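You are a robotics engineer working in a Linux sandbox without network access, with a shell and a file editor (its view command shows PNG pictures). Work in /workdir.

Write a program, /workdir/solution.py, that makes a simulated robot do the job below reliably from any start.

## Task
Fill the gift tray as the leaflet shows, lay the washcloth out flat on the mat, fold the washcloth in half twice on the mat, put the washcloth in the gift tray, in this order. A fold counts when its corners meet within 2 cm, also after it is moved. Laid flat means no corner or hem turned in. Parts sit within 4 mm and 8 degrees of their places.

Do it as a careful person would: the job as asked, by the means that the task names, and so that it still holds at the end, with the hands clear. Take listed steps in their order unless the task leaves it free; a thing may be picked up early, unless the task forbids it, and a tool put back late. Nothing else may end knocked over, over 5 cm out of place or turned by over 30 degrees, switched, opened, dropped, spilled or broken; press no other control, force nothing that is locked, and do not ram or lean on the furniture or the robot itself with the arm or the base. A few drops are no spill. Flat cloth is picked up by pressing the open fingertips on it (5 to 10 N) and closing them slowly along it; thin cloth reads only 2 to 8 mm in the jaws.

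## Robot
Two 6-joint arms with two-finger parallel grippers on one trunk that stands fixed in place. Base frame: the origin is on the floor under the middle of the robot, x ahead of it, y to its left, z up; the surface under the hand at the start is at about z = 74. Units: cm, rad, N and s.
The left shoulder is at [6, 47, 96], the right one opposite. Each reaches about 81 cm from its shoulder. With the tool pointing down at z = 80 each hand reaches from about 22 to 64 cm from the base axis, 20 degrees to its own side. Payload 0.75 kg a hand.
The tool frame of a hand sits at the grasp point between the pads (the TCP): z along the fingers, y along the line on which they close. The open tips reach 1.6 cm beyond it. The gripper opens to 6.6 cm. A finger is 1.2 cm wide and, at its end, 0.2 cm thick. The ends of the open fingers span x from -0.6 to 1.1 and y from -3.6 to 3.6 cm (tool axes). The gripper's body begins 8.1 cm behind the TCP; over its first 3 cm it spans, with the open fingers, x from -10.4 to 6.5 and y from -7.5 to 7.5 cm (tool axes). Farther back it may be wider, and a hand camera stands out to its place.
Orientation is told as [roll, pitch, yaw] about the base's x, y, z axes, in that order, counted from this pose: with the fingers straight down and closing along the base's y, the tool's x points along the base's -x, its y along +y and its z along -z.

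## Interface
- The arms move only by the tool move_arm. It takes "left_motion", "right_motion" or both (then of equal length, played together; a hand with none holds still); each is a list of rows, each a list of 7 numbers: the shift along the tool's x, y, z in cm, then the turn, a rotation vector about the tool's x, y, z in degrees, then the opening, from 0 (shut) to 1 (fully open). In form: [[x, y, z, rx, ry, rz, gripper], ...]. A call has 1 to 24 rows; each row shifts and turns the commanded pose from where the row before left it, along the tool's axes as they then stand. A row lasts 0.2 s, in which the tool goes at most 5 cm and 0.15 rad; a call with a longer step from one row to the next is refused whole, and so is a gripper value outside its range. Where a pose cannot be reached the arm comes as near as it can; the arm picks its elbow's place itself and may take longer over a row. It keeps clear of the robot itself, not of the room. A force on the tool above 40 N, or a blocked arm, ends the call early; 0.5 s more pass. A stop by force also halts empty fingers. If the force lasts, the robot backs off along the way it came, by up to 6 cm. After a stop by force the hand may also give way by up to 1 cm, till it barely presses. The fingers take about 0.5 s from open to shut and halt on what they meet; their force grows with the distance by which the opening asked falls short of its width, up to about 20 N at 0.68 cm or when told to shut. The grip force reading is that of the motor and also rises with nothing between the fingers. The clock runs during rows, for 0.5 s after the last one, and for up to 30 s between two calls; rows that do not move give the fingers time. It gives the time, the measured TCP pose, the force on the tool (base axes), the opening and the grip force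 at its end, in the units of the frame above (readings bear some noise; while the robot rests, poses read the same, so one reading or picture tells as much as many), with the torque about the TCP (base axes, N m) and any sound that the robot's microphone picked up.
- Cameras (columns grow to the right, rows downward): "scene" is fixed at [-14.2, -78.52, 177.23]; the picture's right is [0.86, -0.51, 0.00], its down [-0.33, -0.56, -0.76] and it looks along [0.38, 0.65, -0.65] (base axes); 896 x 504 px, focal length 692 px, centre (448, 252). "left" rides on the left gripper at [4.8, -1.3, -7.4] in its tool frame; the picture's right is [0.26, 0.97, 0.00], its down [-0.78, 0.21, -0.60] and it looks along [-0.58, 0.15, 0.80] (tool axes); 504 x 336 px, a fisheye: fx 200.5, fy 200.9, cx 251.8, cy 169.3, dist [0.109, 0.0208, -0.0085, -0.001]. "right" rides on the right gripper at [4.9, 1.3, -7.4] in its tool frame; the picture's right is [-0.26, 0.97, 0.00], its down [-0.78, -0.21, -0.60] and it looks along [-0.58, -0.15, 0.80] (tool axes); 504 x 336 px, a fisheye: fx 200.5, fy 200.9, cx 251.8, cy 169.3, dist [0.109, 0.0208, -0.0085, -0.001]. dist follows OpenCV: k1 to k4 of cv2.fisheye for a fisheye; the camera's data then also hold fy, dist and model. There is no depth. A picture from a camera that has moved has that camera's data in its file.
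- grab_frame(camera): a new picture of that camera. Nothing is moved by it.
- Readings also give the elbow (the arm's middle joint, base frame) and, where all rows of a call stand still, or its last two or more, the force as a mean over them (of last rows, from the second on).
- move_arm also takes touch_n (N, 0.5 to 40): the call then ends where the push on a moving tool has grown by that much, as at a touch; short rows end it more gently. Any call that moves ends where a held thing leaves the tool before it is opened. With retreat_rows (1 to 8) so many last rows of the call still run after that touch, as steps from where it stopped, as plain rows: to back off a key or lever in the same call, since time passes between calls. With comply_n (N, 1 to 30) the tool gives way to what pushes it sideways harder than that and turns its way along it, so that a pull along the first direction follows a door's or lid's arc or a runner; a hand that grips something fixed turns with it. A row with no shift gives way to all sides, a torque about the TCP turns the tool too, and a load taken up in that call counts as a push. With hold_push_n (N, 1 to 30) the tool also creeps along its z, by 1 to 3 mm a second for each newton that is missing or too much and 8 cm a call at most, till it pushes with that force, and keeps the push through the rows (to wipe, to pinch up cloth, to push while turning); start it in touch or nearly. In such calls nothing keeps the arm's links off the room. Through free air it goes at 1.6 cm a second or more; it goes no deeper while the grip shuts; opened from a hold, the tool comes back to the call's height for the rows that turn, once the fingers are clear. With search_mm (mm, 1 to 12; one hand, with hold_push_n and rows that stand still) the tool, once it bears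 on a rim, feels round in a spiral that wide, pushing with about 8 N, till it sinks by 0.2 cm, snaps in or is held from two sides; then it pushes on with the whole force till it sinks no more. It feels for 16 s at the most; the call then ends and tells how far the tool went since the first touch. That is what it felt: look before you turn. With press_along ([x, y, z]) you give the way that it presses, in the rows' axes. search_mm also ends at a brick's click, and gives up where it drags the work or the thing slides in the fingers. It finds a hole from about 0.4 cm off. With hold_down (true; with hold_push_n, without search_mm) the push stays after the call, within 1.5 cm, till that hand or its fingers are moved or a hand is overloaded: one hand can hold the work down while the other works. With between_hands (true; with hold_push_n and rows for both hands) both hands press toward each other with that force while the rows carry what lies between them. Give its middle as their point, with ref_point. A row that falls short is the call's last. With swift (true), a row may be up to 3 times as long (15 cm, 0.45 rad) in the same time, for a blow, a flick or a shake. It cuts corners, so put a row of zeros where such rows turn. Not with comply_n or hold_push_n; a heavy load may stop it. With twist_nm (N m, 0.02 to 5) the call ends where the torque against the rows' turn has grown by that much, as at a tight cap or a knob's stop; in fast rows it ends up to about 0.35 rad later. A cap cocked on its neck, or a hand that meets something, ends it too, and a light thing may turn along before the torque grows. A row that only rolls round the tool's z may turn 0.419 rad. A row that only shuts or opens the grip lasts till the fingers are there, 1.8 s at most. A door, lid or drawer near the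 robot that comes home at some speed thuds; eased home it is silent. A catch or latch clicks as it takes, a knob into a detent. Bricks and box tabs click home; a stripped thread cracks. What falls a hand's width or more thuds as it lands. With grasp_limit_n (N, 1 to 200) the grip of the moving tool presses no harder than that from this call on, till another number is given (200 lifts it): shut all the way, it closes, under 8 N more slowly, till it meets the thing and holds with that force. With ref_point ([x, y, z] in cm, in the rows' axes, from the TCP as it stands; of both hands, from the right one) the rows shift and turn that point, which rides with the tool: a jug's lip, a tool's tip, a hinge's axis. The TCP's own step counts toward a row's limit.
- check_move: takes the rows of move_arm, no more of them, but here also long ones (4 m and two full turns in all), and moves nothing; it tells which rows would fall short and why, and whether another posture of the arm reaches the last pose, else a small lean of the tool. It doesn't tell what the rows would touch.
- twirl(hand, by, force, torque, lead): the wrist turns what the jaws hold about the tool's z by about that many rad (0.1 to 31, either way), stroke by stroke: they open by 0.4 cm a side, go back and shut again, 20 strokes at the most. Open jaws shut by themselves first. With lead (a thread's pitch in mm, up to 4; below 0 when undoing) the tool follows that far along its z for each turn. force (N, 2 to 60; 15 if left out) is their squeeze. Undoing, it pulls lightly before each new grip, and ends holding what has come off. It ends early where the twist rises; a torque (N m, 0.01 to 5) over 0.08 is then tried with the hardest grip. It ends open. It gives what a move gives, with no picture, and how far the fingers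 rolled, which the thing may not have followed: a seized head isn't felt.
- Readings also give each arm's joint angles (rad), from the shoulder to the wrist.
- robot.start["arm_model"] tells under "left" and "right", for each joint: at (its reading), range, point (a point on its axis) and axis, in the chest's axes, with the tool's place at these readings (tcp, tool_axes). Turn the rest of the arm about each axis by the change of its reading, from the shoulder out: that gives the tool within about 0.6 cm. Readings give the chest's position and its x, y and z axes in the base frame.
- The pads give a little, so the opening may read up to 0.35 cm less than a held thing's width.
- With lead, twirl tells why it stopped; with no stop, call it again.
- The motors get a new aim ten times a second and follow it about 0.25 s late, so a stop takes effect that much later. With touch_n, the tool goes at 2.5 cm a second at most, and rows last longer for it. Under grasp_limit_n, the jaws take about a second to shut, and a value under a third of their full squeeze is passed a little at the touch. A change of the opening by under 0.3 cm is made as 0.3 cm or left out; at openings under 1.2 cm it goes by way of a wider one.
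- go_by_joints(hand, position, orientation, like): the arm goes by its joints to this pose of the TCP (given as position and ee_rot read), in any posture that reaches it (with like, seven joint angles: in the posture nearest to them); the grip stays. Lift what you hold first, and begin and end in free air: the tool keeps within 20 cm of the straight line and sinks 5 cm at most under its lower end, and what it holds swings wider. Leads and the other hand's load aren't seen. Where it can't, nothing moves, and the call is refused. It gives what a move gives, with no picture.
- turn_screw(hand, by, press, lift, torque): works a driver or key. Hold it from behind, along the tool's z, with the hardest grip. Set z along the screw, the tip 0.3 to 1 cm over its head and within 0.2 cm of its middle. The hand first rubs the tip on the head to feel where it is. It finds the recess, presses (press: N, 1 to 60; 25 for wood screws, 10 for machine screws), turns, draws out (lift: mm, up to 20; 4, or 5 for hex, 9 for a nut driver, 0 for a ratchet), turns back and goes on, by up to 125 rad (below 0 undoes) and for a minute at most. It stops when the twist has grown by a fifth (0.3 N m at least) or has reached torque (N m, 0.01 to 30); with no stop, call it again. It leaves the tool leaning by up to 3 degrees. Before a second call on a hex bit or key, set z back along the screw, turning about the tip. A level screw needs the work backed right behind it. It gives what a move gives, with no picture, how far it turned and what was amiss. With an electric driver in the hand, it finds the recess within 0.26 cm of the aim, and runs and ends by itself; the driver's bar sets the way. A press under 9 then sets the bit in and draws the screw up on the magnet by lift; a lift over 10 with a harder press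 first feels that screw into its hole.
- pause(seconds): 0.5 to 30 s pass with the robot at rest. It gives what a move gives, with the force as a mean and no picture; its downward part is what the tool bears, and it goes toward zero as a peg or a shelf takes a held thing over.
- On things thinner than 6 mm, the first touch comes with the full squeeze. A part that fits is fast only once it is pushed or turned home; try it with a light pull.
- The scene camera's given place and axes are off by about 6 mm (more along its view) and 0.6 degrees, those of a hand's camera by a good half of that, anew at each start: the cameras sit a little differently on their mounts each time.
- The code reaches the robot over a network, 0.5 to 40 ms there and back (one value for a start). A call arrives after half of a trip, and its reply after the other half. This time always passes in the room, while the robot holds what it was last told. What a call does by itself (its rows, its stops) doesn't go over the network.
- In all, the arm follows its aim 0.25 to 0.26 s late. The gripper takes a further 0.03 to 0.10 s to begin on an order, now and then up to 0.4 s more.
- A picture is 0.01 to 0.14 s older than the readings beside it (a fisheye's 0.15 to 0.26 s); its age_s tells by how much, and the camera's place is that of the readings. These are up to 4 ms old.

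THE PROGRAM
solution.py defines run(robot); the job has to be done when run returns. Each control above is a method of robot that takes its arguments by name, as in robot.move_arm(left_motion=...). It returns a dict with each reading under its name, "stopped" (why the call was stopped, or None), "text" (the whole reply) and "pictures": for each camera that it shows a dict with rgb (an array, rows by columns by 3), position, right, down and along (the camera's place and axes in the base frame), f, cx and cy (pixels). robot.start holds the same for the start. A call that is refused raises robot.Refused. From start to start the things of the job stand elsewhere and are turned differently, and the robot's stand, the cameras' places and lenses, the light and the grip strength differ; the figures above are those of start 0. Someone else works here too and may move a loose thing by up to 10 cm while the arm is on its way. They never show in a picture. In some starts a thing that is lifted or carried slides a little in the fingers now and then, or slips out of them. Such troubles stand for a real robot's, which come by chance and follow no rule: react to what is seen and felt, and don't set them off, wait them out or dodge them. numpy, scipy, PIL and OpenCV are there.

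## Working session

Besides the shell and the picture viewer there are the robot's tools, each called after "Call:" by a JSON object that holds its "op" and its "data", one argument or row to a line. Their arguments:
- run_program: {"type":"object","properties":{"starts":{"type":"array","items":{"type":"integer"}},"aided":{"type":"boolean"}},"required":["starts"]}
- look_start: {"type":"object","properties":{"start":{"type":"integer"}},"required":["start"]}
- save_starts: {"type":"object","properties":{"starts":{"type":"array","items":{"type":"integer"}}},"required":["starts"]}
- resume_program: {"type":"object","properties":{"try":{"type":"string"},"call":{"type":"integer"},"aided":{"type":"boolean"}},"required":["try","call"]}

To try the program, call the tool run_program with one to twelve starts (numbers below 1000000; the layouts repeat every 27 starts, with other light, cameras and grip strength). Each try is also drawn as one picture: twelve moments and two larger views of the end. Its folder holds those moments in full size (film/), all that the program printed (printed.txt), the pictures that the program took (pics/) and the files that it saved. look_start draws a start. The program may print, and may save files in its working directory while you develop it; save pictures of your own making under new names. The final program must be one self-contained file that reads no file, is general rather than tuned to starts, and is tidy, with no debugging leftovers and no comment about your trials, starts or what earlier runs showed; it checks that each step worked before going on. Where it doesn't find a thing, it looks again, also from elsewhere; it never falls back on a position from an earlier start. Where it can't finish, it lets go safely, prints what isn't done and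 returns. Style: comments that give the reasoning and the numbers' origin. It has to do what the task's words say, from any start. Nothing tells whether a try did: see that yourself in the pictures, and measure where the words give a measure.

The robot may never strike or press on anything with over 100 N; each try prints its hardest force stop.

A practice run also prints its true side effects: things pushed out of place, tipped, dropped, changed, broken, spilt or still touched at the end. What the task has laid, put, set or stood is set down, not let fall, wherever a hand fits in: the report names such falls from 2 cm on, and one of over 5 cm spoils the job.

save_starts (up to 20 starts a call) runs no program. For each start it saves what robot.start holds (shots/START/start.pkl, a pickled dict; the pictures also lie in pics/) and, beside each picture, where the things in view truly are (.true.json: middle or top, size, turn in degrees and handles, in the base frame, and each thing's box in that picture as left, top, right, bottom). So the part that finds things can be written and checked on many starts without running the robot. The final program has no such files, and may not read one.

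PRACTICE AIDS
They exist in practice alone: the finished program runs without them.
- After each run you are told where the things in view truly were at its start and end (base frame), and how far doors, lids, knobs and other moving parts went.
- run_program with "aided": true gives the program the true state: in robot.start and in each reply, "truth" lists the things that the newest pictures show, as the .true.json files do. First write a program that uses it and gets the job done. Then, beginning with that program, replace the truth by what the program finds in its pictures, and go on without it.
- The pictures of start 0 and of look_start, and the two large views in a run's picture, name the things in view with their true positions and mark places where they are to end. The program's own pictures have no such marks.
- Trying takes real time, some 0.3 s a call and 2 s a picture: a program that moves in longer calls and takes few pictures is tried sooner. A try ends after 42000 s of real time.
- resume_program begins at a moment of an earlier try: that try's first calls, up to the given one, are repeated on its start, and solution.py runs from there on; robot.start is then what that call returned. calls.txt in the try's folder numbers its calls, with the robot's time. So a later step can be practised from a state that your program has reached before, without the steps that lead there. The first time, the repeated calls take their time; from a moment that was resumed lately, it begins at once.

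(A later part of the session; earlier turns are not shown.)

```bash
cd /workdir; ls; wc -l src/*.py
```

```text
dev
pics
runs
shots
solution.py
src
src_024
start0
   446 src/a_core.py
   338 src/b_view.py
    97 src/c_shapes.py
   203 src/d_things.py
   535 src/e_bench.py
   313 src/f_tray.py
   110 src/g_outline.py
   114 src/h_layers.py
   341 src/h_spread.py
   271 src/i_fold.py
   175 src/j_job.py
    17 src/z_run.py
  2960 total
```

```bash
cd /workdir; cat src/j_job.py src/z_run.py
```

```text
# ---------------------------------------------------------------------------
# Putting the folded cloth into the tray, and the job as a whole
# ---------------------------------------------------------------------------

# The packet is gripped at one open edge, so far inside its open corners along and across that
# edge. Laid down again, its middle trails so far behind the fingertips, and since it hung
# from off its middle, it has turned by so many degrees.
PACKET_GRIP, PACKET_MIDDLE, PACKET_TURN = np.array([-2.6, -2.25]), np.array([2.7, 4.7]), 16
# The fingertips' way along that edge's direction, their height and their tilt. They rise over
# the packet, so that it is not dragged, and come down trailing it, so that nothing turns under.
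PACKET_LIFT = ((-1, 3.2, 25), (-3.8, 6.3, 20), (-10, 11, 10), (-10.5, 16, 5))
PACKET_LAY = ((-12.7, 16.5, 5), (-10.9, 11.5, 10), (-3.8, 6.3, 20), (-1, 3.2, 25), (0, 1.5, 25))
# The opening and the tilt, step by step, as the jaws close on it.
PACKET_CLOSING = ((FULL_OPEN, 12), (4.4, 17), (2.3, 26))
PACKET_HANG = 17.5   # from the grip to the farthest corner
PACKET_WIDTH = 4.4 * CLOTH_LAYER   # the least that the jaws read on four layers with a little slack
# How sure it has to be that the corners meet, the first, second, ... time that the cloth is folded.
LEAST_ODDS = (0.8, 0.8, 0.7, 0.5, 0.0)


class Worker(Folder):

    def packet_path(self, point, out, yaw, steps):
        return [self.scooping(self.right, point + along * out + height * UP, -out, tilt, yaw) for along, height, tilt in steps]

    def roll_on(self, path):
        """The right wrist's widest roll on a path; None if it is out of reach or passes the roll's end."""
        rolls = [self.right.solve(M)[5] for M in path] if self.right.can(*path) else None
        return np.abs(rolls).max() if rolls and np.ptp(rolls) < 2 else None

    def tray_lays(self, corner, yaw):
        """For a grip with some yaw, the ways to lay the packet into the tray, as cost, path and
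        the directions that the open edges then face. The open corner is best seen if it points
        away from the insert and to where the hand can go."""
        tray, found = self.things[TRAY].pose, []
        centre, askew = apply(tray, CLOTH_PLACE), PACKET_TURN * np.linalg.det(corner.axes)
        for turn in (0, 180, -90):
            change = yaw_of(tray) + turn - askew - bearing(corner.second)
            way, out = spin(change) @ corner.first, spin(change) @ corner.second
            path = self.packet_path(centre + PACKET_MIDDLE @ (way, out), out, yaw + change, PACKET_LAY)
            roll = self.roll_on(path + [self.right.leaning(shifted(path[-1], 2 * out + UP), TIPS)])
            if roll is not None and all(self.clear_of_things(M, 4.5 if M is path[-1] else 1.5) for M in path):
                eye = centre + 17 * (way + out)
                awkward = max(0.0, 22 - eye[0], norm((eye - self.right.shoulder)[:2]) - 52) / 5 + 2 * (way @ tray[:3, 1] > 0.5)
                found.append((roll / 4 + awkward, path, way, out))
        return found

    def packet_yaw(self, corner):
        """The right hand's yaw for taking the packet to the tray, and a pose for looking at it first."""
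        arm, out, plans = self.right, corner.second, []
        for yaw in bearing(out) + np.array([90, -90]):
            path = self.packet_path(corner.at(*PACKET_GRIP - 0.6, 0), out, yaw, ((0, -1, 12), (0, -1, 26)) + PACKET_LIFT)
            above = arm.viewing(corner.at(-1, -1, 0), 21, yaw, 0, 5)
            roll = None if above is None else self.roll_on([above] + path)
            if roll is not None:
                plans += [(cost + roll / 4 + 5 * (roll > 2.85), yaw, above) for cost, *_ in self.tray_lays(corner, yaw)]
        if not plans:
            raise Lost("the washcloth cannot be carried to the tray")
        return min(plans, key=lambda plan: plan[0])[1:]

    def take_packet(self, corner):
        """Scoops up all four layers; returns the hand's yaw. The jaws close by steps while the hand
        tilts, so that the outer finger stays on the mat and the inner one does not ruck the top layer."""
        arm, out = self.right, corner.second
        for last in (False, False, True):
            yaw, above = self.packet_yaw(corner)
            self.travel(arm, above, FULL_OPEN)
            point = self.layers.middle(corner, self.look(arm)) + PACKET_GRIP @ (corner.first, out)
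            self.stage("cbefore", arm)
            self.go({arm: self.packet_path(point, out, yaw, ((0, 7, 12), (0, 3.6, 12)))}, 15)
            self.go({arm: self.packet_path(point, out, yaw, ((0, 2.6, 12),))}, 5)
            for opening, tilt in PACKET_CLOSING:
                M = self.bearing_down(arm, self.scooping(arm, point, -out, tilt, yaw), opening)
                # As the cloth buckles between the jaws, the robot may take it for lost and stop.
                any(self.move_both({arm: [M]}, 4, {arm: opening}, free=False) for _ in range(2))
            self.grip(arm, 0)
            self.stage("cshut", arm)
            # If the lowest layer was missed, the cloth springs back when it is let go.
            if arm.width > (3.5 * CLOTH_LAYER if last else PACKET_WIDTH):
                self.go({arm: self.packet_path(point, out, yaw, PACKET_LIFT)}, 12)
                self.stage("chang", arm)
                return yaw
            self.release([arm], opening=FULL_OPEN)
        raise Lost("the pinch did not take all four layers")

    def tray_stayed(self, view):
        """Whether bare ground begins within 1.2 cm of each wall that shows past the hanging cloth."""
        ground, clear = view.mask("table") | view.mask("mat"), view.clear & ~view.mask("cloth")
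        corners = apply(self.things[TRAY].pose, rectangle(0, 0, *TRAY.size[:2], TRAY_RIM))
        for start, end in zip(corners, np.roll(corners, -1, axis=0)):
            outer, inner = (np.linspace(start, end, 20)[2:-2] + side * np.cross(unit(end - start), UP) for side in (1.2, -1.2))
            shown = (np.minimum(view.at(clear, outer), view.at(clear, inner)) > 0.99) & self.in_sight(view.eye, outer)
            right = view.at(ground, outer) - view.at(ground, inner) > 0.5
            say("wall", shown.sum(), right[shown].sum())
            if shown.sum() > 5 and right[shown].mean() < 0.3:
                return False
        return True

    def over_tray(self, corner, yaw):
        """Brings the hanging packet over the gifts to where it is to come down; returns that lay."""
        arm, lays = self.right, self.tray_lays(corner, yaw)
        if not lays:
            raise Lost("the tray is out of reach")
        _, path, way, out = min(lays, key=lambda lay: lay[0])
        height = self.top(self.things[TRAY]) + PACKET_HANG
        self.go({arm: [arm.leaning(raised(M, height - tips_of(M)[2]), TIPS) for M in (arm.tool, path[0])]}, 15)
        return path, way, out

    def put_in_tray(self):
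        """Returns the directions that the packet's open edges face in the tray."""
        arm, (corner,), tray = self.right, self.open_corners, self.things[TRAY]
        yaw = self.take_packet(corner)
        path, way, out = self.over_tray(corner, yaw)
        if not self.tray_stayed(self.look(arm)):
            self.find(tray)
            path, way, out = self.over_tray(corner, yaw)
        self.go({arm: path}, 10)
        self.stage("claid", arm)
        self.cloth_at = apply(tray.pose, CLOTH_PLACE)
        self.release([arm], 1.5 * out, 4.5)
        self.stage("cdone", arm)
        # The cloth may have drawn the tray along.
        self.spot(tray, self.views_of(arm, tray.middle, 30), self.around(tray.middle))
        self.cloth_at = apply(tray.pose, CLOTH_PLACE)
        return way, out

    def do_cloth(self):
        """Cloth does not fold the same way twice. So it is unfolded and done again till its corners
        are likely to meet in the tray, and the more often it has been folded, the less is asked."""
        self.cloth_at, self.cloth_points = self.cloth_points.mean(0), np.zeros((0, 3))
        odds = list(LEAST_ODDS)
        for _ in range(12):
            try:
                if self.open_corners:
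                    self.unfold()
                self.fold_once(self.spread())
                least = odds.pop(0) if odds else 0.0
                # While steps are still to come, their scatter keeps the odds down.
                self.check_strip(0.5 * least)
                self.check_packet(ON_MAT, *self.fold_again(), 0.7 * least)
                return self.check_packet(IN_TRAY, *self.put_in_tray(), least)
            except MISHAPS as reason:
                say("LOST", repr(reason))
                self.put_down()
        raise Trouble("the washcloth could not be folded and put into the tray")

    def check_gifts(self):
        """Puts back any gift that the cloth or a hand has since knocked out of its pocket."""
        insert, doubtful = self.things[INSERT], GIFTS
        for distance in (24, 19):
            views = self.views_of(self.right, insert.middle, distance) if doubtful else []
            if any(self.refit(insert, view) for view in views):
                doubtful = [shape for shape in doubtful if not self.seated(shape, views)]
        for shape in doubtful:
            gift, seat = self.things[shape], insert.pose @ SEATS[shape]
            self.find(gift, fallen=True)
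            if norm((gift.pose - seat)[:3, 3]) > 1.2 or lean_of(gift.pose) > 20:
                self.persist(gift, lambda: self.pack(shape))

    def stand_clear(self):
        """Sets down whatever the hands still hold, opens them, and takes them away."""
        for arm in self.arms:
            for thing in self.load(arm):
                if thing.carrier is arm:
                    with contextlib.suppress(Trouble, *MISHAPS):
                        self.set_down(arm, thing, thing.origin)
        if self.cloth_at is not None:
            with contextlib.suppress(Trouble, *MISHAPS):
                self.put_down()
        for arm in self.arms:
            with contextlib.suppress(Trouble):
                self.rise(arm)
                self.travel(arm, self.parking(arm), FULL_OPEN)


def run(robot):
    worker = Worker(robot)
    to_do = ["filling the gift tray", "laying the washcloth flat, folding it twice and putting it in the tray",
             "checking that the gifts are still in their places"]
    try:
        worker.mat, views = calibrate(worker)
        worker.take_stock(views)
        for step in (worker.fill_tray, worker.do_cloth, worker.check_gifts):
            step()
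            to_do.pop(0)
        if worker.layers.odds() < 0.5:
            print("In doubt: the washcloth's corners may lie more than 2 cm apart.")
    except (Trouble, *MISHAPS) as reason:
        print(f"Stopped, because {reason}. Not done: {'; '.join(to_do)}.")
    worker.stand_clear()
```

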